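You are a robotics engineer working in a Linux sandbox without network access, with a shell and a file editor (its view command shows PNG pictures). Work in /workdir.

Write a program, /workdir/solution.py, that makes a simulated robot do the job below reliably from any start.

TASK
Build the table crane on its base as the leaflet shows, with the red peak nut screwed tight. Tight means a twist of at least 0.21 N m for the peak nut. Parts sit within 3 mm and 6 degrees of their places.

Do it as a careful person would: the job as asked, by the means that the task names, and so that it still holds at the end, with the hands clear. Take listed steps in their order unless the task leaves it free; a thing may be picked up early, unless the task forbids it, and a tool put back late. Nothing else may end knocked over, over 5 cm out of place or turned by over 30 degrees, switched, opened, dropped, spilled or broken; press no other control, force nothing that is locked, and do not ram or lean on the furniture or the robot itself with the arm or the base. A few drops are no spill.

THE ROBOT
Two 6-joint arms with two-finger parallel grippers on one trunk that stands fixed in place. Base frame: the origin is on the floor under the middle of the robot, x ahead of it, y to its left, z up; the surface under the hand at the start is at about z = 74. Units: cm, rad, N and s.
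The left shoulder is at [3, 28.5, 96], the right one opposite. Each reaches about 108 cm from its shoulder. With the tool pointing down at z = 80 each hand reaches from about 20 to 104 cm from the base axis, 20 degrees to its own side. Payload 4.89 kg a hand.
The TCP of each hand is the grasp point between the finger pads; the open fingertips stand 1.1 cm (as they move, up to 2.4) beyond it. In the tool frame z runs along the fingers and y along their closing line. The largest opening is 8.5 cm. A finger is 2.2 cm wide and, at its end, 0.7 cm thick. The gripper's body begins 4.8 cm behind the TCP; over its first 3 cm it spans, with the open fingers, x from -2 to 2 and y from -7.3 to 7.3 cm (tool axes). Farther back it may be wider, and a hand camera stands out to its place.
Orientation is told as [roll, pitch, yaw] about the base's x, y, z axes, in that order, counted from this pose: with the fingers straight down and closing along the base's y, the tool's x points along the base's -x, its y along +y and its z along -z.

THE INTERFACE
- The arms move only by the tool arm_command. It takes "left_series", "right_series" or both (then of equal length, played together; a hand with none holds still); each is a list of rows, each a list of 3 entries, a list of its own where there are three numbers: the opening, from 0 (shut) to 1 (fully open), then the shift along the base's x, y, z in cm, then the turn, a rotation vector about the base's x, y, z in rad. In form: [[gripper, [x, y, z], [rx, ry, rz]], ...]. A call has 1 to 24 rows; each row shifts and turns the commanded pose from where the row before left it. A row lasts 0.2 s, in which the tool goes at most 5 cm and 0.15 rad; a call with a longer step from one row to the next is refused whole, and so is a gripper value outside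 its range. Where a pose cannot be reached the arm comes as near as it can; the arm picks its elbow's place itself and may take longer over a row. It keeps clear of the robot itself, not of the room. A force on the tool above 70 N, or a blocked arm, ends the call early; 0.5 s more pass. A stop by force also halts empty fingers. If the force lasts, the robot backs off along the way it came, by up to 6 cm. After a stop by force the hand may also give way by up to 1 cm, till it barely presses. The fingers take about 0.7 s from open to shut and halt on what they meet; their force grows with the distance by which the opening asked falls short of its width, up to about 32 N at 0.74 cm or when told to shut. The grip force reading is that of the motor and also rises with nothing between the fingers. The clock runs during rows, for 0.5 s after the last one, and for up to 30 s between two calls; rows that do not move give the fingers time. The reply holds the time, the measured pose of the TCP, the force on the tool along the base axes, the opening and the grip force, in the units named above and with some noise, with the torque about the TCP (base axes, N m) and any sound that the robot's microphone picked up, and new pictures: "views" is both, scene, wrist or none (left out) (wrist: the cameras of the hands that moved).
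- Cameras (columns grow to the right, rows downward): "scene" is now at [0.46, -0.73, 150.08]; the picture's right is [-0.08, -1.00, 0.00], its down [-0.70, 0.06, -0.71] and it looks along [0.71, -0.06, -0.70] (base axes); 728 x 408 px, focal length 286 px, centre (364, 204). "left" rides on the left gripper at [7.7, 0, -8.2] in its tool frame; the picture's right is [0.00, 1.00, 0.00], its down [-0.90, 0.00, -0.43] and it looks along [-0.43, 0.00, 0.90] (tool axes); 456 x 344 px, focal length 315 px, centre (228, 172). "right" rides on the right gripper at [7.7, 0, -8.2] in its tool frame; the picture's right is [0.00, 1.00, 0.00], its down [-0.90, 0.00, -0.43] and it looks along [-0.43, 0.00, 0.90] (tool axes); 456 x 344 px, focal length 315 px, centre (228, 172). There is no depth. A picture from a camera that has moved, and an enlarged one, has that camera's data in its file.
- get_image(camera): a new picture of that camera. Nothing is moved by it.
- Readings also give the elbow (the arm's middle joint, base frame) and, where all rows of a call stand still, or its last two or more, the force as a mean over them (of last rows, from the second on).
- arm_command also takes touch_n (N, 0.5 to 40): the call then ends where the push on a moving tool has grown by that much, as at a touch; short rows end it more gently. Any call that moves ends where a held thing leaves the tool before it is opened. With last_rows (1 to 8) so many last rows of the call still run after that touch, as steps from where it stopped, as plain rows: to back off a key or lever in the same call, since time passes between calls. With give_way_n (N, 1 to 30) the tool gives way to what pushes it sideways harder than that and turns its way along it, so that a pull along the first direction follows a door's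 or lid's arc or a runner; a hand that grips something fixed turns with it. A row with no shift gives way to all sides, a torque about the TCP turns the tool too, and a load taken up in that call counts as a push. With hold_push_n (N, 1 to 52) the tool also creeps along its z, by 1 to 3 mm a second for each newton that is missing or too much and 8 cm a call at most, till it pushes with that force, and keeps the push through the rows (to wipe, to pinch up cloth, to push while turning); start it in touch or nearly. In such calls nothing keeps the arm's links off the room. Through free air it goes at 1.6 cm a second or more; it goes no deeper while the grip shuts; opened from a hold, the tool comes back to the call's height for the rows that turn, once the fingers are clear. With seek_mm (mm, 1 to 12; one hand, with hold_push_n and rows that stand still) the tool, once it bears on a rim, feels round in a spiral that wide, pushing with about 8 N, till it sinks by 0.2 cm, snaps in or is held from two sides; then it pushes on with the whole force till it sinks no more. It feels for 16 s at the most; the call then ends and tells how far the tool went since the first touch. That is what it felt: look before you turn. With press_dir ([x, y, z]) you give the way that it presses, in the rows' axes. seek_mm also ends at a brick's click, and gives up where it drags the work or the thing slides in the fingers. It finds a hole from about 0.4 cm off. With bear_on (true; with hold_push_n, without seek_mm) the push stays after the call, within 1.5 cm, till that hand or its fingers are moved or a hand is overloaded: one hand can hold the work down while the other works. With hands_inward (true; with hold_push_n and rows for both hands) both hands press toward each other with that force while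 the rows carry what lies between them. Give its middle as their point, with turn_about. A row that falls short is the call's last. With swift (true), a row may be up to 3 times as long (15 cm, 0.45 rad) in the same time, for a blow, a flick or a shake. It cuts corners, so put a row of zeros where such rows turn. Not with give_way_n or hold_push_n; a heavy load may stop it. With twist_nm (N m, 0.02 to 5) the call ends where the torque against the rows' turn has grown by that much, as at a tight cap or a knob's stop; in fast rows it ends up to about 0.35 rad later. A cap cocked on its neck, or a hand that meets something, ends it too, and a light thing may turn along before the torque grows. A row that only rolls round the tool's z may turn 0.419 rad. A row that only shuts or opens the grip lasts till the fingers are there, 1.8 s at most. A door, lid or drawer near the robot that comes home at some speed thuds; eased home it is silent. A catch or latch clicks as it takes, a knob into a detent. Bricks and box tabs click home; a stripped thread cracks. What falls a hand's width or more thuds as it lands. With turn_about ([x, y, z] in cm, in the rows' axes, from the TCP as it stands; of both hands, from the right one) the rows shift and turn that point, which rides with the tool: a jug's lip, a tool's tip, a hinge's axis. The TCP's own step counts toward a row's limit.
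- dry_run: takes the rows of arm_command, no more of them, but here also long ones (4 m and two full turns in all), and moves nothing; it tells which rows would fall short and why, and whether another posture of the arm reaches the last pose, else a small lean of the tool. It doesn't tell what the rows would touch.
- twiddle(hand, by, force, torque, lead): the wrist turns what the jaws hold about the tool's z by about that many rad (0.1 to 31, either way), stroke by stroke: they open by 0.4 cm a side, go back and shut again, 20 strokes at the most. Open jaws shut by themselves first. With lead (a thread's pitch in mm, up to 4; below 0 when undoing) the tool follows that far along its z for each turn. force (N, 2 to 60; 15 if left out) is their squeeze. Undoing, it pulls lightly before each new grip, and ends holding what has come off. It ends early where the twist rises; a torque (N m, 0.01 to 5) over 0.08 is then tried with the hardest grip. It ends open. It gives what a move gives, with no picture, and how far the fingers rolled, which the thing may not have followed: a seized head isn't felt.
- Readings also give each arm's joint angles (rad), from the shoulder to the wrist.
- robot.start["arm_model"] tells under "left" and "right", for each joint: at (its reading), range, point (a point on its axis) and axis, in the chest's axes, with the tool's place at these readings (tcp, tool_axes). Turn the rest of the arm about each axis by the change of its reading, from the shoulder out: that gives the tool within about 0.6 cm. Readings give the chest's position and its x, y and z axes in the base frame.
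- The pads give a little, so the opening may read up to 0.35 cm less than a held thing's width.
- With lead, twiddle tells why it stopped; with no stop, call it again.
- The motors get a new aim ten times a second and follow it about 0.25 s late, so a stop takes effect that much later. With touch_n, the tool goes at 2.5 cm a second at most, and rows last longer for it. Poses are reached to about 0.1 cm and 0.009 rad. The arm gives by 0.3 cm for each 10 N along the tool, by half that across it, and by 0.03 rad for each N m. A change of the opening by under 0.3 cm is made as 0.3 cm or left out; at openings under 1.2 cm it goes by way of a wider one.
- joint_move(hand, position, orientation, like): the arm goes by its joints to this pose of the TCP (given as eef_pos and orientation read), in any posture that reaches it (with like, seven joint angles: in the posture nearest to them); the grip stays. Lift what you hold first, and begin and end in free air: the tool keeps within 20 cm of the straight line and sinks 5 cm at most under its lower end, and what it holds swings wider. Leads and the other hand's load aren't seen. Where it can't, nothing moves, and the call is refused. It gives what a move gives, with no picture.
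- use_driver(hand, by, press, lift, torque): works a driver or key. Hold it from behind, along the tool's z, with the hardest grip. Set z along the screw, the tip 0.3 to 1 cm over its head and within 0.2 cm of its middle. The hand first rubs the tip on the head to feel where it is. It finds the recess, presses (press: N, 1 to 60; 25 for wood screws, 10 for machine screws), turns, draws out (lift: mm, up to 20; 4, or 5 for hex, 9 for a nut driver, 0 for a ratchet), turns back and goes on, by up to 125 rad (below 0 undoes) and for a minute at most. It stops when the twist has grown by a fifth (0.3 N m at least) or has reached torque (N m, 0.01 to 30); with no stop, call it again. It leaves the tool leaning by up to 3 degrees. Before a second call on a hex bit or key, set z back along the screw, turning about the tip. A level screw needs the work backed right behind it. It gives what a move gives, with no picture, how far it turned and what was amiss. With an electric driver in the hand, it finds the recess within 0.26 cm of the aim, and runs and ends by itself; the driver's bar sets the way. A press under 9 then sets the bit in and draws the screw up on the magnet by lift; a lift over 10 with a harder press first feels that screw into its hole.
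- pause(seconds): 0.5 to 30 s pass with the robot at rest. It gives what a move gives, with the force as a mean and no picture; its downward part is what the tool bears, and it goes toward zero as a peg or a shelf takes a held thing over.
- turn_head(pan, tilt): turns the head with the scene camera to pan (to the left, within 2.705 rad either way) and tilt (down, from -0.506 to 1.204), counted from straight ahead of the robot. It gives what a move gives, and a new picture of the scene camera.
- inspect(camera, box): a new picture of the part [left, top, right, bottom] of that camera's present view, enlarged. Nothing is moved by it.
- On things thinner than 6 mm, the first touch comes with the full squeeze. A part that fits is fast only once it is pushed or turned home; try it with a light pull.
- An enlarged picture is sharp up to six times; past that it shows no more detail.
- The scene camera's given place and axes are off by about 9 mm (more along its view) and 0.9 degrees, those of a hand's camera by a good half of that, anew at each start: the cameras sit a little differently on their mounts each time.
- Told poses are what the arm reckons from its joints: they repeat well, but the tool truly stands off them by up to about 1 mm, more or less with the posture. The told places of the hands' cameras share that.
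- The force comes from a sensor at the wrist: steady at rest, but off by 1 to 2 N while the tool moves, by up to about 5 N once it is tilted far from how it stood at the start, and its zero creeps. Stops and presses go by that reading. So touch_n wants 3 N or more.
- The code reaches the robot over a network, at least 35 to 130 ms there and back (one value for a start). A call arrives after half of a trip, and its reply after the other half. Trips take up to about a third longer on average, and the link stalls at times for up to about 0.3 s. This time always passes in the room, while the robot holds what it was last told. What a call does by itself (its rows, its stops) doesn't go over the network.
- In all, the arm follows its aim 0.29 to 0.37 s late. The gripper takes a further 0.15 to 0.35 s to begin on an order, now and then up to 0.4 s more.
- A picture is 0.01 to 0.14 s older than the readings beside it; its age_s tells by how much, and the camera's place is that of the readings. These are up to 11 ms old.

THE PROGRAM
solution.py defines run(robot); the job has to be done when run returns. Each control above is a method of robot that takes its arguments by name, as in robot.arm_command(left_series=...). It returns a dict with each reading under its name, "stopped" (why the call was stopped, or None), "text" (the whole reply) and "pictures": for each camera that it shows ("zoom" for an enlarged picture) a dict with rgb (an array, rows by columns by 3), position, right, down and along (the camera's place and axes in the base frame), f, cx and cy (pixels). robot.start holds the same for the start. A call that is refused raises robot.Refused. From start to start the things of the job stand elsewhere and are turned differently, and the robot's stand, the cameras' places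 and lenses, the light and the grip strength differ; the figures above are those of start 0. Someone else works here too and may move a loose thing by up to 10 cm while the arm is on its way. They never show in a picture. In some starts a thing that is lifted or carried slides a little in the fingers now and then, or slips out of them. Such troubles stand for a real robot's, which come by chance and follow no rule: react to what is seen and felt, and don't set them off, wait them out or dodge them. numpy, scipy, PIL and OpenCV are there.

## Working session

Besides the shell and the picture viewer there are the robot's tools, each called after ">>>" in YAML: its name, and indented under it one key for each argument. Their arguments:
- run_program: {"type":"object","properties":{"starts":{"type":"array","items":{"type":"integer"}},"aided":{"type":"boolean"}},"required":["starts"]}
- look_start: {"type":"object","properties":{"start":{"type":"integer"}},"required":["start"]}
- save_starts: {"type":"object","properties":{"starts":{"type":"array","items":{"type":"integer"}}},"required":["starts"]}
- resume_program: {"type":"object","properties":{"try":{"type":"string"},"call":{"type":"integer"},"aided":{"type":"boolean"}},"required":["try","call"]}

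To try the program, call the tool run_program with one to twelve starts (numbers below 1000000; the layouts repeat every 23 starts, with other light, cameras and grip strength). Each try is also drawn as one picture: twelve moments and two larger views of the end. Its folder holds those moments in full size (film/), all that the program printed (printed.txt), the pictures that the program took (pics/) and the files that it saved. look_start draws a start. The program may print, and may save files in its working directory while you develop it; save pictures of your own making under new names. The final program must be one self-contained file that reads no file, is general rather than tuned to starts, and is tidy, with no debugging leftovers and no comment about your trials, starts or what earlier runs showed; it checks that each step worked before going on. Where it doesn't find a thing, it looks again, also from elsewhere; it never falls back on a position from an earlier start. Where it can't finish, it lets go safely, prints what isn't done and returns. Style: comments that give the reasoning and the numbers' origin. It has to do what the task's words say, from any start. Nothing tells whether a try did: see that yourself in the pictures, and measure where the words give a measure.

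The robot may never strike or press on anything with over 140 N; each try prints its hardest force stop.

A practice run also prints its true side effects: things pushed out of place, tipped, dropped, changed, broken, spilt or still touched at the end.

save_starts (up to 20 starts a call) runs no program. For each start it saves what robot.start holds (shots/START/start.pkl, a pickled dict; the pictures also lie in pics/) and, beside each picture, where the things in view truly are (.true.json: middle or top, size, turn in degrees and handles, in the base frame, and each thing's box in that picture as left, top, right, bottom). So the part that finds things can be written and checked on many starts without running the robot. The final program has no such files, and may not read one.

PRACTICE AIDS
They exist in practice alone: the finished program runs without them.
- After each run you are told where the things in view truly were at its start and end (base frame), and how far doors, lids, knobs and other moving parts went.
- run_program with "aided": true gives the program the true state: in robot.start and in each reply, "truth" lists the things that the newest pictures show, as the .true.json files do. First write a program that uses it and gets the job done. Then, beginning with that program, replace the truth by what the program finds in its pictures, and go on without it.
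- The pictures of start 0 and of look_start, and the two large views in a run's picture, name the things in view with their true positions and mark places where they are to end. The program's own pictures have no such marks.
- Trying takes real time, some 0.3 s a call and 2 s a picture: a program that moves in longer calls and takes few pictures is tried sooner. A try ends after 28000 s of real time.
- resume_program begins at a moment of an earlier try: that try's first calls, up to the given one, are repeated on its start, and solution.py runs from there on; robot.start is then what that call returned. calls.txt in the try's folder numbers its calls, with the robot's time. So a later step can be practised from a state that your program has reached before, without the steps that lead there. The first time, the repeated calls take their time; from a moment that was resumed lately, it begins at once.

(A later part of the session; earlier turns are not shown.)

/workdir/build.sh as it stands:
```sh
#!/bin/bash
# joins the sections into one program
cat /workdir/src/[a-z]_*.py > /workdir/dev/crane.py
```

```bash
cd /workdir && cat src/a_head.py src/e_hand.py src/d_world.py
```

```text
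"""Builds the table crane.

The hand cameras find the parts by fitting measured models of them to the
pictures.  A planner picks hand, grip and way for each part, and sets a part
down for a new grip where one grip can't serve both ends.  Each part is looked
at before it is taken, in the hand above its place, and again once it is there.

Units are cm, rad and N.  A pose is a 4 x 4 matrix in the robot's base frame.
"""
import collections
import copy
import functools
import itertools
import math

import cv2
import numpy as np
from scipy.optimize import least_squares
from scipy.spatial import ConvexHull
from scipy.spatial.transform import Rotation

UP = np.array([0., 0., 1.])
DEG = math.pi / 180


def note(*a):
    pass


def delta(A, B):
    return (inverse(A) @ B)[:3, 3], turn_vector((inverse(A) @ B)[:3, :3]) / DEG


class Trouble(Exception):
    """A step went wrong; the text says how."""
    weight = 3    # how much of the patience with one step it uses up


class Changed(Trouble):
    """Something isn't where the plan has it."""
    weight = 1


class Dropped(Changed):
    def __init__(self, thing):
        super().__init__('the %s has left the fingers' % thing.shape.name)
        self.thing = thing


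class Stuck(Trouble):
    """Trying again is unlikely to help."""
    weight = 15


def first(pair):
    return pair[0]


# ------------------------------------------------------------ rigid motions

def unit(v):
    v = np.asarray(v, float)
    return v / np.maximum(np.linalg.norm(v, axis=-1, keepdims=True), 1e-12)


def length(v):
    return float(np.linalg.norm(v))


def turn(vector):
    """Rotation matrix of a rotation vector (or of a stack of them)."""
    return Rotation.from_rotvec(vector).as_matrix()


def turn_vector(R):
    return Rotation.from_matrix(R).as_rotvec()


def pose(p=(0, 0, 0), R=np.eye(3)):
    p, R = np.asarray(p, float), np.asarray(R, float)
    T = np.zeros(np.broadcast_shapes(p.shape[:-1], R.shape[:-2]) + (4, 4))
    T[..., :3, :3], T[..., :3, 3], T[..., 3, 3] = R, p, 1
    return T


def spin(angle):
    """Pose (or stack of poses) turned about z."""
    return pose(R=turn(np.multiply.outer(angle, UP)))


def inverse(T):
    R = np.swapaxes(T[..., :3, :3], -1, -2)
    return pose(-(R @ T[..., :3, 3:])[..., 0], R)


def apply(T, points):
    return np.asarray(points) @ np.swapaxes(T[..., :3, :3], -1, -2) + T[..., None, :3, 3]


def shifted(T, d):
    return pose(T[..., :3, 3] + d, T[..., :3, :3])


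def turned_about(T, point, R):
    return pose(point) @ pose(R=R) @ pose(-np.asarray(point)) @ T


def apart(A, B):
    """Distance and angle between two poses."""
    return length(A[:3, 3] - B[:3, 3]), length(turn_vector(A[:3, :3].T @ B[:3, :3]))


def lean(T):
    """Angle between a pose's z axis and the vertical."""
    return np.arccos(np.clip(T[..., 2, 2], -1, 1))


def swing(a, b):
    """The least rotation that takes the unit vector a to b."""
    axis = np.cross(a, b)
    if length(axis) < 1e-9:
        axis = np.cross(a, [.6, .8, 0])
    return turn(unit(axis) * math.acos(np.clip(np.dot(a, b), -1, 1)))


# ------------------------------------------------------------------- a hand

ROW_CM, ROW_RAD = 4.6, .138    # a little under what a row may do
EMPTY = .4                     # fingers that read less than this hold nothing


def line(A, B):
    """Poses from A to B, finely spaced, along a straight line and about one axis."""
    distance, angle = apart(A, B)
    t = np.linspace(0, 1, int(max(distance / .5, angle / .015)) + 2)[:, None]
    R = turn(t * turn_vector(B[:3, :3] @ A[:3, :3].T)) @ A[:3, :3]
    return pose(A[:3, 3] * (1 - t) + B[:3, 3] * t, R)


def row_poses(leg, slow=1.):
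    """Picks the rows' ends from finely spaced poses.  The first and last row are short: the arm lags and would cut corners."""
    turns = np.linalg.norm(turn_vector(leg[1:, :3, :3] @ np.swapaxes(leg[:-1, :3, :3], 1, 2)), axis=1)
    shifts = np.linalg.norm(np.diff(leg[:, :3, 3], axis=0), axis=1)
    clock = np.r_[0, np.cumsum(np.maximum(shifts / ROW_CM, turns / ROW_RAD) * slow + 1e-9)]
    if clock[-1] < .35:
        return leg[-1:]
    shares = np.r_[.35, np.ones(max(0, math.ceil(clock[-1] - .7))), .35]
    poses = []
    for at in np.interp(np.cumsum(shares) / shares.sum() * clock[-1], clock, np.arange(len(leg))):
        i = min(int(at), len(leg) - 2)
        A, B, t = leg[i], leg[i + 1], at - i
        poses.append(pose(A[:3, 3] * (1 - t) + B[:3, 3] * t, turn(t * turn_vector(B[:3, :3] @ A[:3, :3].T)) @ A[:3, :3]))
    return np.array(poses)


class Hand:
    def __init__(self, robot, side):
        self.robot, self.side = robot, side
        self.arm = Arm(robot.start, side)
        # Where it waits: beside its shoulder, high up, out of the other arm's way.
        self.rest = self.arm.tools(np.array([[42, 48 if side == 'left' else -48, 108.]]), -UP[None], np.zeros(1))[0]
        self.opening = 1.
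        self.holds = None    # the part in the fingers
        self.grip = None     # the tool's pose in that part's frame
        self.width = 0.      # the part's width between the pads
        self.origin = None   # the tool pose at which the part was taken
        self.offset = np.zeros(3)    # from its told position to the true one
        self.read(robot.start)
        picture = robot.start['pictures'][side]
        # Pixel centres lie half a pixel off the told coordinates.
        self.lens = picture['f'], np.array([picture['cx'], picture['cy']]) - .5, np.array(picture['rgb'].shape[1::-1])
        axes = Rotation.from_matrix(np.array([picture[k] for k in ('right', 'down', 'along')]).T).as_matrix()
        self.mount = inverse(self.tool) @ pose(picture['position'], axes)
        self.white = np.full(3, 150, np.float32)    # what the table's green last made of white

    def look(self):
        rgb = self.robot.get_image(camera=self.side)['pictures'][self.side]['rgb']
        return View(self, self.tool, self.gap).expose(rgb)

    def read(self, reply):
        R = Rotation.from_euler('xyz', reply[self.side + '_orientation']).as_matrix()
        self.tool = pose(reply[self.side + '_eef_pos'] + self.offset, R @ FINGERS_DOWN)
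        self.gap = reply[self.side + '_finger_gap']
        if self.holds:
            self.holds.pose = self.tool @ inverse(self.grip)
        return reply

    def rows(self, rows, **options):
        """Runs rows of (shift, turn); tells why they were stopped, if they were."""
        series = [[self.opening, [float(x) for x in shift], [float(x) for x in angle]] for shift, angle in rows]
        reply = self.read(self.robot.arm_command(**{self.side + '_series': series}, **options))
        reply['stopped'] and note('stop', reply['stopped'][16:], reply[self.side + '_wrist_force'])
        if self.holds and (self.gap < EMPTY or 'left the tool' in (reply['stopped'] or '')):
            thing, self.holds = self.holds, None
            raise Dropped(thing)
        return reply['stopped']

    def follow(self, legs, slow=1., **options):
        """Moves along the legs.  A row of rest at the end lets the arm settle on its aim."""
        poses = np.concatenate([row_poses(leg, slow) for leg in legs] + [legs[-1][-1:]])
        before = np.concatenate([legs[0][:1], poses[:-1]])
        rows = list(zip(poses[:, :3, 3] - before[:, :3, 3],
                        turn_vector(poses[:, :3, :3] @ np.swapaxes(before[:, :3, :3], 1, 2))))
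        for part in np.array_split(np.arange(len(rows)), math.ceil(len(rows) / 24)):
            stopped = self.rows([rows[i] for i in part], **options)
            if stopped:
                return stopped
        return None

    def straight(self, T, slow=1., **options):
        return self.follow([line(self.tool, T)], slow, **options)

    @property
    def load(self):
        return carried(self.holds.shape, self.grip) if self.holds else None

    def set_gap(self, gap):
        """Sets the fingers and waits for them.  A gap of 0 grips with full force."""
        self.opening = min(gap / FULL_GAP, 1.)
        self.rows([(np.zeros(3), np.zeros(3))])


# ------------------------------------------------- the table and what is on it

class Step:
    """One part of the crane: its kind, the earlier part that takes it, and its place in that part's frame."""

    def __init__(self, name, on, at, depth, push):
        self.name, self.on, self.at = name, on, np.array(at, float)
        self.depth = depth    # how far it slides from the first possible touch to its seat
        self.push = push      # the force to seat it with; none beside the tower's axis, where 1 N would tip the tower


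# The leaflet's order.  The base is part 0; its x runs along the jib, its FRONT stripe is at -y.
# Winch, cab and hook share one picture.  The hook comes last of them, as it needs the others' weight to balance it.
STEPS = [Step('slab', 0, (5.8, 0, 1), 2.8, 12), Step('slab', 0, (-5.8, 0, 1), 2.8, 12),
         Step('slab', 0, (5.8, 0, 2.6), 1.2, 12), Step('slab', 0, (-5.8, 0, 2.6), 1.2, 12),
         Step('mast', 0, (0, 0, 1.6), 1.2, 12), Step('mast', 5, (0, 0, 5.4), 1.2, 10), Step('mast', 6, (0, 0, 5.4), 1.2, 10),
         Step('deck', 7, (0, 0, 5.4), 1.2, 10), Step('jib', 8, (0, 0, 2.3), 3.2, 8), Step('nut', 9, (0, 0, 2.2), 1, 3),
         Step('winch', 9, (-5.7, 0, .4), .8, 0), Step('cab', 8, (0, -3.9, 2.3), 1, 0), Step('hook', 9, (17.5, 0, 1), 5, 0),
         Step('counterweight', 9, (-8.95, 0, .4), .8, 0), Step('counterweight', 9, (-10.75, 0, .4), .8, 0)]
COUNTS = collections.Counter(['base', 'stand'] + [step.name for step in STEPS])
JIB, NUT = 9, 10    # their numbers in the crane
SEATED = .35        # under half of the shallowest fit's depth
THREAD = .75        # the nut meets its thread this far above its seat


def heading(T):
    return math.atan2(T[1, 0], T[0, 0])


def upright(T, z=None):
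    """A pose without its lean; at another height, if one is given."""
    return shifted(spin(heading(T)), np.r_[T[:2, 3], T[2, 3] if z is None else z])


def seat(step, below):
    """A step's pose on the part below: upright, whatever that part's slight lean."""
    return shifted(spin(heading(below)), apply(below, step.at[None])[0])


def last_turn(shape):
    """The number of the last step that could want a part of this kind."""
    return max(number for number, step in enumerate(STEPS, 1) if step.name == shape.name)


class Thing:
    """One part, where it is believed to be."""

    def __init__(self, shape, T, resting=True):
        self.shape, self.pose = shape, T
        self.resting = resting    # it lies flat on the table or in its place, as against leaning on something
        self.vague = False        # its pose is a guess, or a proper grip on it keeps failing

    @property
    def bottom(self):
        return apply(self.pose, self.shape.corners)[:, 2].min()

    @property
    def middle(self):
        return apply(self.pose, self.shape.middle[None])[0]

    @property
    def balls(self):
        return apply(self.pose, self.shape.balls[:, :3])[None], self.shape.balls[:, 3]


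class World:
    def __init__(self, table):
        self.table = table
        self.kit = make_kit()
        self.things = []
        self.crane = []                  # the base and the parts built on it, in order
        self.steps = STEPS
        self.spots = np.zeros((0, 2))    # places on the table where a part may be set down
        self.insets = 0 * CELLS[..., 0]  # for each cell, how far it lies inside the table's edge

    def begin(self, base):
        """Starts the crane.  Of the two counterweights, the one farther from the robot goes in first: the fingers then lean away from it."""
        self.crane = [base]
        self.steps = STEPS if base.pose[0, 0] > 0 else STEPS[:-2] + STEPS[:-3:-1]

    def risk(self, shape, points):
        """By how much a part that fell at these points could overrun the table's edge."""
        i, j = np.clip(2 * (points[:, :2] - CELLS[0, 0]), 0, np.subtract(self.insets.shape, 1)).round().astype(int).T
        return np.maximum(shape.stray - self.insets[i, j], 0)

    def all(self, name):
        return [t for t in self.things if t.shape.name == name]

    def loose(self, name=None):
        return [t for t in self.things if t.shape.grips and t not in self.crane and name in (None, t.shape.name)]

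    def others(self, *things):
        return [t for t in self.things if t not in things]

    def foreseen(self, base=None):
        """The whole crane as it will stand; on the base where it is, or on one at another pose."""
        parts = list(self.crane) if base is None else [Thing(self.kit['base'], base)]
        for step in self.steps[len(parts) - 1:]:
            parts.append(Thing(self.kit[step.name], seat(step, parts[step.on].pose)))
        return parts

    @property
    def step(self):
        """The step that comes next; None once all are done."""
        return self.steps[len(self.crane) - 1] if 0 < len(self.crane) <= len(STEPS) else None

    @property
    def place(self):
        return seat(self.step, self.crane[self.step.on].pose)

    def sits(self, shape, T):
        """Whether a part at T is the next step's and sits in its place."""
        T, place = shape.likest(T, self.place), self.place
        aside, height = length(T[:2, 3] - place[:2, 3]), T[2, 3] - place[2, 3]
        askew = lean(T) if shape.round else apart(T, place)[1]
        return shape.name == self.step.name and askew < 5 * DEG and aside < SEATED and -SEATED < height < SEATED + THREAD * (shape.name == 'nut')

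    def adopt(self, thing):
        """Counts a part as built in, if it sits in the next step's place.  Gives whether it does."""
        if not self.sits(thing.shape, thing.pose):
            return False
        name, T = thing.shape.name, thing.shape.likest(thing.pose, self.place)
        # The jib hangs a little askew until the nut is tight; the other parts sit level.
        thing.pose = T if name == 'jib' else upright(T, None if name == 'nut' else self.place[2, 3])
        thing.resting = True
        self.crane.append(thing)
        return True

    def lay(self, shape, T):
        """A loose part at T.  If that is about one of its rests on the table, it is set right on the table."""
        T = shape.likest(T, np.eye(4))
        # A round part's rests are listed for its x side.
        thing = Thing(shape, T @ spin(math.atan2(-T[2, 1], -T[2, 0])) if shape.round else T)
        down = min(shape.downs.reshape(-1, 3) @ thing.pose[:3, :3].T, key=lambda down: down[2])
        thing.resting = down[2] < -math.cos(5 * DEG) and abs(thing.bottom - self.table) < .35
        if thing.resting:
            thing.pose = turned_about(thing.pose, thing.middle, swing(down, -UP))
            thing.pose = shifted(thing.pose, (self.table - thing.bottom) * UP)
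        return thing

    def awkward(self):
        """The loose parts that lean or lie on something, or are where the crane is to stand; the topmost first."""
        crane = self.foreseen()
        things = [t for t in self.loose() if t.vague or not t.resting or self.part_room(t, crane[:last_turn(t.shape) + 1]) < .3]
        return sorted(things, key=lambda t: -t.bottom - .5 * t.middle[2])

    def shift(self, thing, T):
        """Gives a thing a new pose, and takes along what is built on it."""
        change, thing.pose = T @ inverse(thing.pose), T
        for step, part in zip(self.steps, self.crane[1:]):
            if self.crane[step.on] is thing:
                self.shift(part, change @ part.pose)

    def room(self, points, radii, things, floor=0.):
        """For each set of balls (sets x balls x 3), its least distance, up to 3 cm, from the things and from a floor over the table."""
        # The table's height is known best of all, so room above it counts double.
        room = np.minimum(2 * (points[..., 2] - radii - self.table - np.reshape(floor, (-1, 1))) - .15, 3)
        for thing in things:
            near = np.linalg.norm(points - thing.middle, axis=-1) < thing.shape.radius + radii + 3
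            if near.any():
                prisms = thing.shape.prisms
                local = apply(inverse(thing.pose), points[near])[:, None] - prisms[:, :3]
                distance = prism_distance(local, prisms[:, 3:6], prisms[:, 6]).min(1)
                room[near] = np.minimum(room[near], distance - np.broadcast_to(radii, near.shape)[near])
        return room.min(-1)

    def part_room(self, thing, things):
        return self.room(*thing.balls, things, -9)[0]

    def hand_room(self, arm, tools, gap, things, load=None, floor=0.):
        """The least room round the arm and its load (balls in the tool frame) for each tool pose."""
        if len(tools) > 200:
            return np.concatenate([self.hand_room(arm, tools[k:k + 200], gap, things, load, np.resize(floor, len(tools))[k:k + 200])
                                   for k in range(0, len(tools), 200)])
        # The farther from the pads, the less exact the model; the balls grow by that doubt.
        balls = [pad_balls(gap), gripper_balls(gap) + [0, 0, 0, .25]]
        balls = np.vstack(balls if load is None else balls + [load])
        centres, radii = arm.balls(tools)
        points = np.concatenate([apply(tools, balls[:, :3]), centres], 1)
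        return self.room(points, np.r_[balls[:, 3], radii + .7], things, floor)

    def blocks_view(self, tools, things):
        """For each tool pose, whether something stands between the hand's camera and the pads."""
        sight_line = np.linspace(CAMERA, [2, 0, 0], 9)
        return self.room(apply(tools, sight_line), np.full(9, .3), things) < .5


def carried(shape, tool_in_part):
    """The balls of a held part, in the tool frame."""
    return np.c_[apply(inverse(tool_in_part), shape.balls[:, :3]), shape.balls[:, 3]]
```

```bash
cd /workdir && cp dev/stub.py solution.py && cat solution.py && cat dev/harness.py && rm -rf keep/src_028 && cp -r src keep/src_028
```

```text
import sys; sys.path.insert(0,'/workdir/dev')
import harness
def run(robot): harness.run(robot,limit=1800)
"""Development only: runs the program with recording and notes in a file."""
import sys,time,traceback,pickle,resource; sys.path.insert(0,'/workdir/dev')
import numpy as np, crane as C, rec, snap
def fmt(a):
    if isinstance(a,(float,np.floating)): return '%.2f'%a
    if isinstance(a,(tuple,list,np.ndarray)): return '['+' '.join(fmt(x) for x in a)+']'
    return str(a)[:48]
class Stop(BaseException): pass
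def run(robot,hook=None,main=None,resume=None,limit=1400,until=None):
    """resume: (run, call).  until(builder): ends the try when true at the start of a piece of work."""
    r=rec.Rec(robot,resume and snap.start(resume[0]),resume[1] if resume else 0); log=open('notes.txt','w'); B=[]; t0=time.process_time(); w0=time.time(); sf=open('snaps.pkl','wb')
    t00=robot.start.get('t',0) or 0
    def note(*a): log.write('%3d %5.0f %4.0f '%(r.n,r.t,time.time()-w0)+' '.join(map(fmt,a))+'\n'); log.flush()
    C.note=note
    def pr(*a): log.write('%3d %5.0f %4.0f !! '%(r.n,r.t,time.time()-w0)+' '.join(map(str,a))+'\n'); log.flush(); print('%d %.0fs'%(r.n,r.t),*a)
    C.print=pr
    init,look,work=C.Builder.__init__,C.Hand.look,C.Builder.work
    def binit(s,rb):
        init(s,rb); B.append(s)
        if resume: snap.restore(s,snap.load(resume[0])[resume[1]])
        if hook: hook(s,r,note)
    def hlook(h):
        if r.t>t00+limit: raise Stop('dev time limit')
        w=B[0].world; r.tag=sys._getframe(1).f_code.co_name
        r.note('world',h.side,h.tool,h.gap,[(t.shape.name,t.pose,t is h.holds) for t in w.things],h.mount,w.table)
        return look(h)
    def bwork(b):
        pickle.dump((r.n,snap.take(b)),sf); sf.flush()
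        if until and until(b): raise Stop('until')
        return work(b)
    C.Builder.__init__=binit; C.Hand.look=hlook; C.Builder.work=bwork
    try: (main or C.run)(r)
    except Stop as e: print('STOP',e)
    except Exception: note('CRASH'); print(traceback.format_exc()[-1200:])
    finally: C.Builder.__init__=init; C.Hand.look=look; C.Builder.work=work
    print('calls',r.n,'t',r.t,'cpu %.0f real %.0f'%(time.process_time()-t0,time.time()-w0),'MB',resource.getrusage(resource.RUSAGE_SELF).ru_maxrss//1000)
```

>>> run_program:
  starts: [60,61,62,63,64,65,69]
  aided: true

```text
start 60: the program ran to its end; ended at 953 s after 386 calls; force stops 0; side effects: none; picture: runs/028_start60/film.png
truly, at the start (base frame, cm): crane base middle [79.9, 10.7, 75.9], turned 178.0 degrees; ballast slab middle [78.1, 43.3, 74.8], turned -130.0 degrees; ballast slab middle [74.2, 23.5, 74.8], turned 54.0 degrees; ballast slab middle [89.6, 39.0, 74.8], turned -43.0 degrees; ballast slab middle [73.8, 31.3, 74.8], turned -88.0 degrees; mast section middle [87.3, -6.2, 77.3], turned -12.0 degrees; mast section middle [91.3, -28.4, 77.3], turned 175.0 degrees; mast section middle [79.7, -31.4, 77.3], turned -180.0 degrees; slewing deck middle [73.7, -14.5, 76.7], turned -48.0 degrees; crane jib middle [99.1, 8.0, 75.1], turned 93.0 degrees; crane cab middle [98.1, -17.4, 75.5], turned 39.0 degrees; counterweight middle [66.2, 26.7, 75.5], turned 146.0 degrees; counterweight middle [85.0, 23.6, 75.5], turned -40.0 degrees; crane winch middle [68.2, 45.8, 75.5], turned -153.0 degrees; hook block middle [64.0, 4.2, 74.9], turned -42.0 degrees; peak nut middle [67.2, -30.4, 75.3], turned 158.0 degrees
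truly, at the end (base frame, cm): crane base middle [79.9, 10.7, 75.9], turned 178.0 degrees; ballast slab middle [85.7, 10.4, 77.4], turned 177.0 degrees; ballast slab middle [85.7, 10.4, 75.8], turned -3.0 degrees; ballast slab middle [74.1, 10.9, 77.4], turned 178.0 degrees; ballast slab middle [74.1, 10.9, 75.8], turned 178.0 degrees; mast section middle [79.9, 10.7, 89.7], turned -3.0 degrees; mast section middle [79.9, 10.7, 84.3], turned 177.0 degrees; mast section middle [79.9, 10.7, 78.9], turned 177.0 degrees; slewing deck middle [80.0, 12.1, 94.5], turned 177.0 degrees; crane jib middle [76.4, 10.9, 95.2], turned 178.0 degrees; crane cab middle [80.1, 14.6, 95.6], turned 177.0 degrees; counterweight middle [90.7, 10.4, 96.0], turned 178.0 degrees; counterweight middle [88.9, 10.4, 96.0], turned -2.0 degrees; crane winch middle [85.7, 10.5, 96.0], turned 178.0 degrees; hook block middle [62.5, 11.4, 93.4], turned 78.0 degrees; peak nut middle [80.0, 10.7, 98.5], turned -61.0 degrees
255 697s Step 12: the cab has left the fingers.
385 948s The crane is built and its nut is tight.
calls 386 t 953.0 cpu 111 real 1802 MB 528

start 61: the program ran to its end; ended at 825 s after 337 calls; force stops 0; side effects: none; picture: runs/028_start61/film.png
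truly, at the start (base frame, cm): crane base middle [79.2, 4.9, 75.9], turned -83.0 degrees; ballast slab middle [85.3, 49.2, 74.8], turned 144.0 degrees; ballast slab middle [90.4, 30.9, 74.8], turned 90.0 degrees; ballast slab middle [78.5, 22.8, 74.8], turned 79.0 degrees; ballast slab middle [64.8, 39.9, 74.8], turned -129.0 degrees; mast section middle [66.0, 8.6, 77.3], turned 82.0 degrees; mast section middle [65.0, -26.4, 77.3], turned -49.0 degrees; mast section middle [76.2, -7.9, 77.3], turned 178.0 degrees; slewing deck middle [84.3, -34.9, 76.7], turned -153.0 degrees; crane jib middle [94.6, 1.6, 75.1], turned -74.0 degrees; crane cab middle [74.6, -19.0, 75.5], turned 101.0 degrees; counterweight middle [93.3, 22.8, 75.5], turned 137.0 degrees; counterweight middle [78.0, 32.1, 75.5], turned 30.0 degrees; crane winch middle [64.7, 29.6, 75.5], turned 10.0 degrees; hook block middle [63.4, -8.0, 74.9], turned -41.0 degrees; peak nut middle [84.1, -10.1, 75.3], turned 64.0 degrees
truly, at the end (base frame, cm): crane base middle [79.2, 4.9, 75.9], turned -83.0 degrees; ballast slab middle [78.5, 10.6, 75.8], turned 97.0 degrees; ballast slab middle [78.5, 10.6, 77.4], turned 97.0 degrees; ballast slab middle [79.9, -0.9, 75.8], turned 97.0 degrees; ballast slab middle [79.9, -0.9, 77.4], turned -83.0 degrees; mast section middle [79.2, 4.9, 84.3], turned 97.0 degrees; mast section middle [79.2, 4.9, 89.7], turned -81.0 degrees; mast section middle [79.2, 4.9, 78.9], turned -174.0 degrees; slewing deck middle [77.8, 4.6, 94.5], turned -81.0 degrees; crane jib middle [79.6, 1.3, 95.2], turned -83.0 degrees; crane cab middle [75.3, 4.2, 95.6], turned 99.0 degrees; counterweight middle [77.7, 15.5, 96.0], turned 98.0 degrees; counterweight middle [78.0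, 13.7, 96.0], turned -82.0 degrees; crane winch middle [78.4, 10.5, 96.0], turned -84.0 degrees; hook block middle [81.4, -12.5, 93.4], turned 40.0 degrees; peak nut middle [79.1, 4.9, 98.5], turned -123.0 degrees
41 95s Step 1: the slab is not as wide between the fingers as it should be.
336 820s The crane is built and its nut is tight.
calls 337 t 825.0 cpu 100 real 1621 MB 396

start 62: the program ran to its end; ended at 790 s after 330 calls; force stops 0; side effects: none; picture: runs/028_start62/film.png
truly, at the start (base frame, cm): crane base middle [76.3, 1.5, 75.9], turned 7.0 degrees; ballast slab middle [69.1, 39.3, 74.8], turned -161.0 degrees; ballast slab middle [77.0, 41.8, 74.8], turned -12.0 degrees; ballast slab middle [91.3, 16.5, 74.8], turned -22.0 degrees; ballast slab middle [73.2, 27.9, 74.8], turned 77.0 degrees; mast section middle [83.9, -33.1, 77.3], turned 89.0 degrees; mast section middle [66.9, -37.1, 77.3], turned -85.0 degrees; mast section middle [84.0, -39.5, 77.3], turned -1.0 degrees; slewing deck middle [68.4, -15.6, 76.7], turned -71.0 degrees; crane jib middle [92.0, -23.3, 75.1], turned -90.0 degrees; crane cab middle [72.6, -40.4, 75.5], turned 74.0 degrees; counterweight middle [82.0, 29.6, 75.5], turned -157.0 degrees; counterweight middle [74.7, 18.3, 75.5], turned -53.0 degrees; crane winch middle [66.4, 14.0, 75.5], turned -97.0 degrees; hook block middle [81.8, -19.6, 74.9], turned -38.0 degrees; peak nut middle [68.1, -25.3, 75.3], turned 157.0 degrees
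truly, at the end (base frame, cm): crane base middle [76.3, 1.5, 75.9], turned 7.0 degrees; ballast slab middle [70.5, 0.8, 77.4], turned -173.0 degrees; ballast slab middle [70.6, 0.8, 75.8], turned -173.0 degrees; ballast slab middle [82.1, 2.2, 77.4], turned -173.0 degrees; ballast slab middle [82.0, 2.2, 75.8], turned 7.0 degrees; mast section middle [76.3, 1.5, 89.7], turned -174.0 degrees; mast section middle [76.3, 1.5, 78.9], turned -84.0 degrees; mast section middle [76.3, 1.5, 84.3], turned 95.0 degrees; slewing deck middle [76.4, 0.2, 94.5], turned 7.0 degrees; crane jib middle [79.8, 2.0, 95.2], turned 7.0 degrees; crane cab middle [76.7, -2.4, 95.6], turned -173.0 degrees; counterweight middle [67.3, 0.5, 96.0], turned -173.0 degrees; counterweight middle [65.5, 0.3, 96.0], turned 7.0 degrees; crane winch middle [70.5, 0.9, 96.0], turned -173.0 degrees; hook block middle [93.6, 3.6, 93.4], turned 107.0 degrees; peak nut middle [76.3, 1.5, 98.5], turned -72.0 degrees
329 784s The crane is built and its nut is tight.
calls 330 t 789.5 cpu 87 real 1562 MB 393

start 63: the program ran to its end; ended at 872 s after 336 calls; force stops 0; side effects: none; picture: runs/028_start63/film.png
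truly, at the start (base frame, cm): crane base middle [69.5, -9.5, 75.9], turned 0.0 degrees; ballast slab middle [75.3, 26.0, 74.8], turned -75.0 degrees; ballast slab middle [64.1, 26.1, 74.8], turned -161.0 degrees; ballast slab middle [89.2, 24.5, 74.8], turned -118.0 degrees; ballast slab middle [94.7, 11.8, 74.8], turned 161.0 degrees; mast section middle [74.3, -34.7, 77.3], turned 163.0 degrees; mast section middle [77.1, -45.8, 77.3], turned 8.0 degrees; mast section middle [70.5, -43.0, 77.3], turned -95.0 degrees; slewing deck middle [64.0, -30.0, 76.7], turned -139.0 degrees; crane jib middle [94.1, -12.4, 75.1], turned -90.0 degrees; crane cab middle [84.2, -14.4, 75.5], turned 5.0 degrees; counterweight middle [75.1, 1.9, 75.5], turned 27.0 degrees; counterweight middle [73.4, 8.2, 75.5], turned -170.0 degrees; crane winch middle [69.2, 6.4, 75.5], turned -114.0 degrees; hook block middle [92.0, -41.1, 74.9], turned 3.0 degrees; peak nut middle [76.0, -26.3, 75.3], turned 38.0 degrees
truly, at the end (base frame, cm): crane base middle [69.5, -9.5, 75.9], turned 0.0 degrees; ballast slab middle [75.3, -9.5, 75.8], turned 180.0 degrees; ballast slab middle [75.3, -9.5, 77.4], turned 180.0 degrees; ballast slab middle [63.7, -9.5, 75.8], turned -180.0 degrees; ballast slab middle [63.7, -9.5, 77.4], turned 0.0 degrees; mast section middle [69.5, -9.5, 84.3], turned 178.0 degrees; mast section middle [69.5, -9.5, 89.7], turned -1.0 degrees; mast section middle [69.5, -9.5, 78.9], turned -91.0 degrees; slewing deck middle [69.5, -10.8, 94.5], turned 0.0 degrees; crane jib middle [73.1, -9.5, 95.2], turned 0.0 degrees; crane cab middle [69.5, -13.4, 95.6], turned 0.0 degrees; counterweight middle [58.8, -9.5, 96.0], turned 0.0 degrees; counterweight middle [60.6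, -9.5, 96.0], turned 180.0 degrees; crane winch middle [63.8, -9.5, 96.0], turned 180.0 degrees; hook block middle [87.0, -9.5, 93.4], turned 79.0 degrees; peak nut middle [69.5, -9.5, 98.5], turned -125.0 degrees
69 163s Step 3: the slab is not as wide between the fingers as it should be.
335 865s The crane is built and its nut is tight.
calls 336 t 871.4 cpu 94 real 1668 MB 392

start 64: the program ran to its end; ended at 925 s after 361 calls; force stops 0; side effects: none; picture: runs/028_start64/film.png
truly, at the start (base frame, cm): crane base middle [80.2, -13.0, 75.9], turned -86.0 degrees; ballast slab middle [65.3, 2.4, 74.8], turned -55.0 degrees; ballast slab middle [74.3, 21.8, 74.8], turned 22.0 degrees; ballast slab middle [75.6, 3.8, 74.8], turned 13.0 degrees; ballast slab middle [93.5, 22.6, 74.8], turned -2.0 degrees; mast section middle [94.9, -41.5, 77.3], turned 22.0 degrees; mast section middle [63.4, -19.5, 77.3], turned 161.0 degrees; mast section middle [65.7, -29.1, 77.3], turned 167.0 degrees; slewing deck middle [63.5, -8.1, 76.7], turned 131.0 degrees; crane jib middle [91.3, -15.0, 75.1], turned -90.0 degrees; crane cab middle [84.0, -31.1, 75.5], turned 61.0 degrees; counterweight middle [100.0, -1.9, 75.5], turned 170.0 degrees; counterweight middle [66.3, 15.3, 75.5], turned 119.0 degrees; crane winch middle [86.9, 5.9, 75.5], turned -5.0 degrees; hook block middle [99.3, -17.0, 74.9], turned -169.0 degrees; peak nut middle [69.2, -34.7, 75.3], turned 179.0 degrees
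truly, at the end (base frame, cm): crane base middle [80.2, -13.0, 75.9], turned -86.0 degrees; ballast slab middle [80.6, -18.7, 75.8], turned -85.0 degrees; ballast slab middle [80.7, -18.8, 77.4], turned -85.0 degrees; ballast slab middle [79.8, -7.2, 75.8], turned 94.0 degrees; ballast slab middle [79.7, -7.2, 77.4], turned 94.0 degrees; mast section middle [80.2, -12.9, 89.7], turned 5.0 degrees; mast section middle [80.2, -12.9, 84.3], turned -176.0 degrees; mast section middle [80.2, -12.9, 78.9], turned -176.0 degrees; slewing deck middle [78.9, -13.0, 94.5], turned -85.0 degrees; crane jib middle [80.5, -16.5, 95.2], turned -85.0 degrees; crane cab middle [76.4, -13.2, 95.6], turned 94.0 degrees; counterweight middle [79.4, -2.2, 96.0], turned 94.0 degrees; counterweight middle [79.5, -3.9, 96.0], turned 95.0 degrees; crane winch middle [79.7, -7.2, 96.0], turned -86.0 degrees; hook block middle [81.6, -30.3, 93.4], turned 126.0 degrees; peak nut middle [80.2, -12.9, 98.5], turned -77.0 degrees
45 115s Step 1: the slab has left the fingers.
73 181s Step 3: the slab is no longer where it was.
360 919s The crane is built and its nut is tight.
calls 361 t 924.7 cpu 114 real 1693 MB 426

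start 65: the program ran to its end; ended at 925 s after 393 calls; force stops 0; side effects: none; picture: runs/028_start65/film.png
truly, at the start (base frame, cm): crane base middle [78.2, -4.3, 75.9], turned -92.0 degrees; ballast slab middle [66.5, 40.5, 74.8], turned -144.0 degrees; ballast slab middle [78.7, 18.2, 74.8], turned 141.0 degrees; ballast slab middle [78.2, 39.3, 74.8], turned -1.0 degrees; ballast slab middle [90.4, 21.7, 74.8], turned 99.0 degrees; mast section middle [61.8, -19.2, 77.3], turned 85.0 degrees; mast section middle [72.5, -37.3, 77.3], turned -174.0 degrees; mast section middle [64.0, -27.5, 77.3], turned 85.0 degrees; slewing deck middle [74.9, -18.6, 76.7], turned -76.0 degrees; crane jib middle [93.9, -12.2, 75.1], turned -90.0 degrees; crane cab middle [61.0, -1.1, 75.5], turned 36.0 degrees; counterweight middle [94.2, 33.0, 75.5], turned 64.0 degrees; counterweight middle [63.1, 31.8, 75.5], turned 49.0 degrees; crane winch middle [78.8, 29.2, 75.5], turned 142.0 degrees; hook block middle [62.0, -8.9, 74.9], turned 11.0 degrees; peak nut middle [87.4, -21.5, 75.3], turned 143.0 degrees
truly, at the end (base frame, cm): crane base middle [78.2, -4.3, 75.9], turned -92.0 degrees; ballast slab middle [78.1, -10.1, 77.4], turned -92.0 degrees; ballast slab middle [78.4, 1.5, 75.8], turned 88.0 degrees; ballast slab middle [78.4, 1.4, 77.4], turned -92.0 degrees; ballast slab middle [78.0, -10.1, 75.8], turned 88.0 degrees; mast section middle [78.2, -4.3, 89.7], turned 89.0 degrees; mast section middle [78.2, -4.3, 84.3], turned 178.0 degrees; mast section middle [78.2, -4.3, 78.9], turned 88.0 degrees; slewing deck middle [76.8, -4.3, 94.5], turned -91.0 degrees; crane jib middle [78.1, -7.9, 95.2], turned -92.0 degrees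; crane cab middle [74.3, -4.3, 95.6], turned 89.0 degrees; counterweight middle [78.5, 4.7, 96.0], turned -91.0 degrees; counterweight middle [78.5, 6.5, 96.0], turned -92.0 degrees; crane winch middle [78.4, 1.4, 96.0], turned 88.0 degrees; hook block middle [77.7, -21.8, 93.4], turned -170.0 degrees; peak nut middle [78.2, -4.3, 98.5], turned -162.0 degrees
324 806s Step 14: the counterweight has left the fingers.
392 919s The crane is built and its nut is tight.
calls 393 t 924.7 cpu 109 real 1898 MB 502

start 69: the program ran to its end; ended at 914 s after 390 calls; force stops 0; side effects: none; picture: runs/028_start69/film.png
truly, at the start (base frame, cm): crane base middle [71.7, -7.0, 75.9], turned -32.0 degrees; ballast slab middle [76.1, 21.4, 74.8], turned -87.0 degrees; ballast slab middle [91.1, 38.9, 74.8], turned -142.0 degrees; ballast slab middle [84.6, 10.0, 74.8], turned 160.0 degrees; ballast slab middle [79.3, 35.0, 74.8], turned -56.0 degrees; mast section middle [63.5, -26.7, 77.3], turned 41.0 degrees; mast section middle [72.3, -49.2, 77.3], turned 93.0 degrees; mast section middle [72.2, -37.6, 77.3], turned 93.0 degrees; slewing deck middle [93.6, -32.5, 76.7], turned 175.0 degrees; crane jib middle [95.3, -7.3, 75.1], turned -91.0 degrees; crane cab middle [85.0, -43.3, 75.5], turned -146.0 degrees; counterweight middle [68.9, 37.3, 75.5], turned 163.0 degrees; counterweight middle [66.9, 9.3, 75.5], turned -44.0 degrees; crane winch middle [62.9, 19.5, 75.5], turned -180.0 degrees; hook block middle [87.4, -20.0, 74.9], turned -170.0 degrees; peak nut middle [81.5, -23.5, 75.3], turned 10.0 degrees
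truly, at the end (base frame, cm): crane base middle [71.7, -7.0, 75.9], turned -32.0 degrees; ballast slab middle [76.6, -10.1, 75.8], turned -32.0 degrees; ballast slab middle [76.6, -10.1, 77.4], turned -32.0 degrees; ballast slab middle [66.8, -3.9, 77.4], turned 148.0 degrees; ballast slab middle [66.8, -3.9, 75.8], turned -32.0 degrees; mast section middle [71.7, -7.0, 89.7], turned 57.0 degrees; mast section middle [71.7, -7.0, 84.3], turned 147.0 degrees; mast section middle [71.7, -7.0, 78.9], turned 147.0 degrees; slewing deck middle [71.0, -8.1, 94.5], turned -32.0 degrees; crane jib middle [74.7, -8.8, 95.2], turned -32.0 degrees; crane cab middle [69.6, -10.3, 95.6], turned -32.0 degrees; counterweight middle [64.1, -2.2, 96.0], turned 148.0 degrees; counterweight middle [62.6, -1.3, 96.0], turned -32.0 degrees; crane winch middle [66.9, -4.0, 96.0], turned 148.0 degrees; hook block middle [86.5, -16.2, 93.4], turned 62.0 degrees; peak nut middle [71.7, -7.0, 98.5], turned 92.0 degrees
389 908s The crane is built and its nut is tight.
calls 390 t 913.6 cpu 106 real 1858 MB 391
```

```bash
cd /workdir && python dev/final_err.py 028; python dev/digest.py 028 | cut -c1-200 | head -120; grep -h "draw in" runs/028_*/notes.txt | grep -v False
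```

```text
028_start60/ block [-0.09 -0.09] cab [-0.06 -0.  ] nut [-0.1 -0. ] winch [-0.1 -0. ] jib [-0.1  -0.08] twist 0.0 tilt 0
028_start61/ block [0.04 0.06] cab [ 0.22 -0.06] nut [-0.01 -0.1 ] winch [ 0.04 -0.11] jib [ 0.02 -0.04] twist 0.0 tilt 0
028_start62/ block [-0.07 -0.02] cab [-0.08 -0.02] nut [0. 0.] winch [-0.13  0.11] jib [-0.07  0.07] twist 0.0 tilt 0
028_start63/ block [0. 0.] cab [ 0. -0.] nut [0. 0.] winch [-0.  0.] jib [-0.  0.] twist 0.0 tilt 0
028_start64/ block [-0.14  0.19] cab [-0.07  0.1 ] nut [-0.1   0.01] winch [-0.12 -0.09] jib [-0.09  0.06] twist 1.0 tilt 0
028_start65/ block [0.01 0.11] cab [0.14 0.  ] nut [0. 0.] winch [-0.  0.] jib [0.   0.03] twist 0.0 tilt 0
028_start69/ block [-0.07  0.04] cab [-0.03 -0.01] nut [0. 0.] winch [0.04 0.  ] jib [-0.1   0.06] twist 0.0 tilt 0
== 028_start60
        18    25   38 found base 0.64 [79.69 11.01 74.62] 2.05 True
slab    41   104  169 in hand slab 0.98 [0.01 -0.01 0.47] [0.06 -0.18 -0.12] 3.60
slab    43   107  175 in hand slab 0.96 [0.01 -0.00 0.47] [0.14 -0.23 -0.12] 3.60
jib    149   329  543 refit jib 0.66 [0.05 0.01]
jib    151   334  549 gap 3.24 3.00
jib    153   339  560 built deck 0.49 0.58 [-0.06 -0.03 -0.00] [-0.06 -0.18 -0.54]
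jib    153   339  561 in hand jib 0.74 [-0.06 0.03 0.31] [2.15 0.27 -0.68] 3.08
jib    155   342  568 in hand jib 0.75 [-0.06 0.04 0.32] [2.27 0.27 -0.75] 3.08
jib    157   345  573 built deck 0.50 1.05 [-0.08 -0.06 -0.02] [0.12 -0.24 -0.37]
jib    163   358  605 seated jib 0.77 0.60 [0.18 0.03 0.04] [0.30 -0.38 0.25]
cab    255   697 1387 !! Step 12: the cab has left the fingers.
cab    259   703 1397 guess cab 0.80 [97.96 -17.50 75.49] 0.78 True
cab    259   703 1397 tracked cab 0.80 [97.96 -17.50 75.49] 0.78 True
hook   291   786 1505 in hand hook 0.86 [0.12 -0.01 0.03] [0.01 -3.94 0.09] 2.37
hook   304   806 1542 in hand hook 0.86 [0.10 0.01 0.08] [0.21 -3.85 -0.09] 2.37
hook   307   811 1549 above [0.03 0.00 5.74]
hook   309   816 1561 gauge 0.78 0.40 [0.04 0.03 -0.99]
hook   313   822 1577 in hand hook 0.86 [0.12 -0.01 0.09] [-0.17 -3.71 0.22] 2.37
hook   317   827 1586 in hand hook 0.86 [0.10 0.03 0.09] [0.23 -3.69 -0.12] 2.37
hook   320   832 1594 above [-0.03 0.05 5.74]
hook   326   850 1641 spiral None [-0.02 0.04 0.19]
counte 346   884 1694 gauge 0.88 0.79 [0.03 -0.01 -0.16]
counte 354   897 1717 refit counterweight 0.67 [0.03 0.03]
counte 385   948 1797 !! The crane is built and its nut is tight.
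== 028_start61
slab    39    93  163 gap 0.00 3.60
slab    41    95  167 !! Step 1: the slab is not as wide between the fingers as it should be.
slab    45   102  178 guess slab 0.95 [98.97 31.89 74.74] 179.75 True
slab    45   102  178 tracked slab 0.95 [98.97 31.89 74.74] 179.75 True
deck   154   326  550 refit deck 0.67 [0.09 0.01]
jib    180   379  649 seated jib 0.90 0.70 [-0.06 0.03 0.17] [0.04 0.99 0.47]
nut    235   644 1338 built mast 0.86 0.62 [-0.34 -0.30 -0.01] [0.04 0.07 0.20]
counte 336   820 1616 !! The crane is built and its nut is tight.
== 028_start62
mast   106   232  364 seated mast 0.90 1.00 [-0.18 0.02 0.07] [0.56 1.18 0.30]
deck   134   287  463 refit deck 0.68 [0.17 0.01]
deck   134   287  463 refit deck 0.65 [0.17 0.01]
deck   145   309  502 seated deck 0.79 1.00 [-0.01 0.11 -0.19] [0.48 0.22 0.35]
jib    148   317  513 refit jib 0.50 [0.08 0.00]
jib    160   342  570 seated jib 0.95 0.60 [-0.04 -0.01 0.05] [-0.00 2.01 0.61]
cab    243   640 1320 ease 0.65 stopped in row 9 (right hand): the force on the  [0.05 -0.04 0.91]
cab    250   649 1337 above [-0.03 0.01 1.69]
cab    252   651 1344 ease 0.65 stopped in row 8 (right hand): the force on the  [0.03 -0.00 1.09]
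cab    259   660 1363 above [0.07 -0.05 1.67]
cab    268   672 1395 seated cab 0.92 2.00 [-0.06 -0.16 0.10] [0.69 0.30 0.26]
hook   283   705 1443 gauge 0.76 0.59 [-0.02 -0.02 -0.01]
counte 329   784 1559 !! The crane is built and its nut is tight.
== 028_start63
        18    26   34 found base 0.68 [68.76 -9.03 74.55] 2.44 True
slab    67   160  264 gap 0.00 3.60
slab    69   163  268 !! Step 3: the slab is not as wide between the fingers as it should be.
slab    73   170  280 guess slab 0.95 [64.98 18.14 74.83] 179.54 True
slab    73   170  280 tracked slab 0.95 [64.98 18.14 74.83] 179.54 True
slab    93   218  350 in hand slab 0.89 [0.00 0.00 0.23] [-0.15 -0.06 0.00] 3.63
slab    95   221  356 in hand slab 0.88 [0.00 -0.00 0.23] [-0.30 -0.14 0.03] 3.63
mast   116   272  447 seated mast 0.94 1.00 [-0.16 0.01 0.06] [0.20 0.89 0.13]
nut    225   656 1335 built mast 0.77 0.24 [-0.30 -0.04 0.00] [-0.01 -0.01 0.13]
hook   278   760 1504 gauge 0.80 0.62 [0.06 0.01 0.00]
counte 286   778 1529 refit counterweight 0.67 [0.05 0.00]
counte 324   846 1634 built mast 0.75 0.63 [0.03 0.51 -0.02] [0.05 -0.01 -2.22]
counte 335   865 1664 !! The crane is built and its nut is tight.
== 028_start64
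slab    45   115  180 !! Step 1: the slab has left the fingers.
slab    49   121  191 guess slab 0.82 [80.66 -18.75 75.80] 0.25 False
slab    56   141  216 tracked slab 0.88 [80.68 -18.74 75.74] 0.75 False
slab    73   181  269 refit slab 0.00 [0.00 0.00]
slab    73   181  269 refit slab -0.03 [1.14 0.03]
slab    73   181  269 refit slab -0.06 [0.00 0.00]
slab    73   181  269 !! Step 3: the slab is no longer where it was.
slab    77   188  279 guess slab 0.92 [68.45 21.45 74.79] 179.62 True
slab    77   188  279 tracked slab 0.92 [68.45 21.45 74.79] 179.62 True
slab    84   212  306 in hand slab 0.98 [0.01 0.01 0.24] [-0.09 -0.07 0.04] 3.60
slab    86   214  311 in hand slab 0.98 [0.02 0.01 0.24] [-0.04 -0.17 0.00] 3.60
hook   118   288  430 refit hook 0.00 [0.11 0.09]
hook   118   288  430 refit hook -0.03 [0.40 0.04]
hook   118   288  430 refit hook 0.87 [1.66 0.25]
mast   143   349  527 seated mast 0.92 1.00 [-0.01 -0.18 0.04] [-1.80 0.10 0.04]
deck   178   419  657 in hand deck 0.70 [-0.38 -0.01 0.38] [-0.12 1.26 2.19] 5.40
deck   180   422  664 in hand deck 0.50 [-0.01 -0.01 0.05] [-0.20 0.32 0.65] 5.40
deck   182   425  670 in hand deck 0.72 [-0.36 0.00 0.32] [0.49 0.79 1.73] 5.40
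deck   184   428  675 in hand deck 0.71 [-0.36 -0.00 0.31] [0.51 1.01 1.65] 5.40
jib    195   451  721 in hand jib 0.90 [0.17 0.02 0.27] [0.16 -4.20 0.05] 3.00
jib    197   454  728 in hand jib 0.91 [0.17 0.02 0.27] [0.19 -4.20 0.04] 3.00
cab    286   787 1480 built deck 0.51 0.49 [0.00 0.04 -0.02] [0.06 -0.07 -0.10]
cab    288   789 1483 built deck 0.50 0.95 [0.01 0.02 -0.01] [0.01 -0.11 -0.13]
hook   314   841 1576 spiral None [0.01 0.12 0.08]
counte 360   919 1689 !! The crane is built and its nut is tight.
== 028_start65
        18    24   33 found base 0.68 [78.48 -4.41 74.66] 2.93 True
        35    75  124 found deck 0.65 [75.76 -18.36 75.61] 1.05 True
slab    69   161  275 in hand slab 0.96 [-0.01 -0.01 0.41] [0.04 0.15 -0.16] 3.60
slab    71   163  280 in hand slab 0.97 [-0.01 -0.01 0.42] [0.08 0.16 -0.18] 3.60
mast   121   266  467 refit deck 0.67 [0.18 0.01]
mast   121   266  467 refit deck 0.65 [0.23 0.02]
mast   121   266  467 refit deck 0.62 [0.22 0.02]
nut    162   348  626 refit nut 0.44 [0.05 0.01]
nut    162   348  626 refit nut 0.56 [0.20 0.06]
nut    162   348  626 refit nut 0.80 [0.78 0.10]
cab    262   692 1497 in hand cab 0.84 [0.04 -0.02 0.29] [-0.04 0.08 -0.04] 3.01
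cab    264   695 1501 in hand cab 0.81 [0.00 -0.02 0.35] [0.01 0.09 -0.05] 3.01
cab    269   702 1515 ease 0.65 stopped in row 9 (left hand): the force on the t [-0.04 0.06 0.95]
cab    276   711 1533 above [0.04 -0.02 1.72]
cab    278   714 1540 ease 0.65 stopped in row 9 (left hand): the force on the t [-0.00 -0.01 1.09]
cab    285   723 1556 above [0.08 0.01 1.72]
hook   312   782 1659 spiral None [0.06 0.06 0.10]
counte 324   806 1690 !! Step 14: the counterweight has left the fingers.
counte 328   812 1699 guess counterweight 0.86 [69.28 31.70 75.51] 0.95 True
counte 328   812 1699 tracked counterweight 0.86 [69.28 31.70 75.51] 0.95 True
counte 340   838 1737 gauge 0.65 0.71 [0.01 0.06 -0.20]
counte 342   840 1750 gauge 0.65 0.62 [0.06 0.01 -0.47]
counte 349   850 1772 above [0.05 -0.00 1.54]
counte 351   853 1781 gauge 0.67 0.66 [0.22 -0.03 -0.37]
counte 358   862 1800 above [-0.06 -0.02 1.45]
counte 376   894 1857 in hand counterweight 0.89 [-0.01 -0.00 1.26] [0.06 0.00 -0.08] 2.80
counte 392   919 1893 built mast 0.82 0.60 [-0.38 -0.03 -0.00] [0.01 0.01 -0.53]
counte 392   919 1894 !! The crane is built and its nut is tight.
== 028_start69
        35    71  113 found winch 0.63 [62.82 19.59 75.30] 0.41 True
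mast    93   208  341 refit mast 0.68 [0.13 0.09]
168   377  635 draw in [13.00] [14.00 0.00 0.00]
234   657 1328 draw in [4.50] [4.00 0.00 0.00]
287   775 1489 draw in [17.50] [16.00 -10.00 0.00]
336   867 1668 draw in [6.00] [6.00 0.00 0.00]
239   653 1348 draw in [3.50] [4.00 0.00 0.00]
278   721 1459 draw in [14.00] [12.00 0.00 0.00]
164   352  584 draw in [7.00] [8.00 0.00 0.00]
175   374  621 draw in [4.50] [4.00 0.00 0.00]
146   332  551 draw in [3.50] [4.00 0.00 0.00]
147   358  539 draw in [4.50] [4.00 0.00 0.00]
174   410  639 draw in [5.00] [6.00 0.00 0.00]
209   481  780 draw in [6.50] [6.00 0.00 0.00]
220   503  818 draw in [5.00] [6.00 0.00 0.00]
 96   220  373 draw in [3.50] [4.00 0.00 0.00]
123   272  474 draw in [5.50] [6.00 -4.00 0.00]
259   686 1485 draw in [6.90] [8.00 6.00 0.00]
299   748 1591 draw in [13.00] [12.00 -14.00 0.00]
322   802 1685 draw in [5.00] [6.00 0.00 0.00]
122   270  449 draw in [4.50] [4.00 2.00 0.00]
228   640 1368 draw in [4.50] [4.00 0.00 0.00]
```

```bash
cd /workdir && ./build.sh && python dev/strip.py solution.py && wc solution.py && cat dev/strip.py && cat dev/smoke.py && grep -n "note(\|delta(" solution.py; awk 'length>150' solution.py | wc -l; python -m pyflakes solution.py 2>&1 | head; grep -n "^# ---" solution.py
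```

```text
2666 lines; longest 148 ; over 130: 28
  2666  19095 146281 solution.py
"""Development only: writes the final program, without the notes."""
import re,ast,sys
s=open('/workdir/dev/crane.py').read()
s=re.sub(r'def note\(.*?\n\n\ndef delta\(.*?\n\n\n','',s,count=1,flags=re.S)
s=''.join(l for l in s.splitlines(True) if not re.search(r'\bnote\(',l))
s=s.rstrip('\n')+'\n'
tree=ast.parse(s)
# unused locals, functions and constants
names=[n.id for n in ast.walk(tree) if isinstance(n,ast.Name) and isinstance(n.ctx,ast.Load)]+[n.attr for n in ast.walk(tree) if isinstance(n,ast.Attribute) and isinstance(n.ctx,ast.Load)]
for f in ast.walk(tree):
    if isinstance(f,(ast.FunctionDef,ast.ClassDef)) and f.name not in names and f.name not in('run','__init__'): print('unused def',f.name)
    if isinstance(f,ast.Attribute) and isinstance(f.ctx,ast.Store) and f.attr not in names: print('unused attr',f.attr)
    if isinstance(f,ast.FunctionDef):
        used={n.id for n in ast.walk(f) if isinstance(n,ast.Name) and isinstance(n.ctx,ast.Load)}
        for n in ast.walk(f):
            if isinstance(n,ast.Name) and isinstance(n.ctx,ast.Store) and n.id not in used and n.id!='_': print('unused local',f.name,n.id)
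            if isinstance(n,ast.arg) and n.arg not in used and n.arg!='self': print('unused arg',f.name,n.arg)
for n in tree.body:
    if isinstance(n,ast.Assign):
        for t in ast.walk(n.targets[0]):
            if isinstance(t,ast.Name) and t.id not in names: print('unused const',t.id)
open(sys.argv[1],'w').write(s); print(len(s.splitlines()),'lines; longest',max(map(len,s.splitlines())),'; over 130:',sum(len(l)>130 for l in s.splitlines()))
"""Development only: the stripped program against recorded replies."""
import sys; sys.path.insert(0,'/workdir/dev'); sys.path.insert(0,'/workdir')
import replay, solution
r=replay.Fake(sys.argv[1])
try: solution.run(r)
except replay.End as e: print('END',e)
print(r.n,len(r.L))
0
python3.13: No module named pyflakes
51:# ------------------------------------------------------------ rigid motions
118:# ------------------------------------------------------------------ the kit
342:# --------------------------------------------------------- the robot's body
490:# ------------------------------------------------- the table and what is on it
682:# ------------------------------------------------------------------- a hand
778:# ------------------------------------------------------------------ planning
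1276:# ------------------------------------------------------------------- seeing
1511:# ---------------------------------------------------------------- searching
1821:# ------------------------------------------------------- moving and watching
2248:# ----------------------------------------------------------------- building
```

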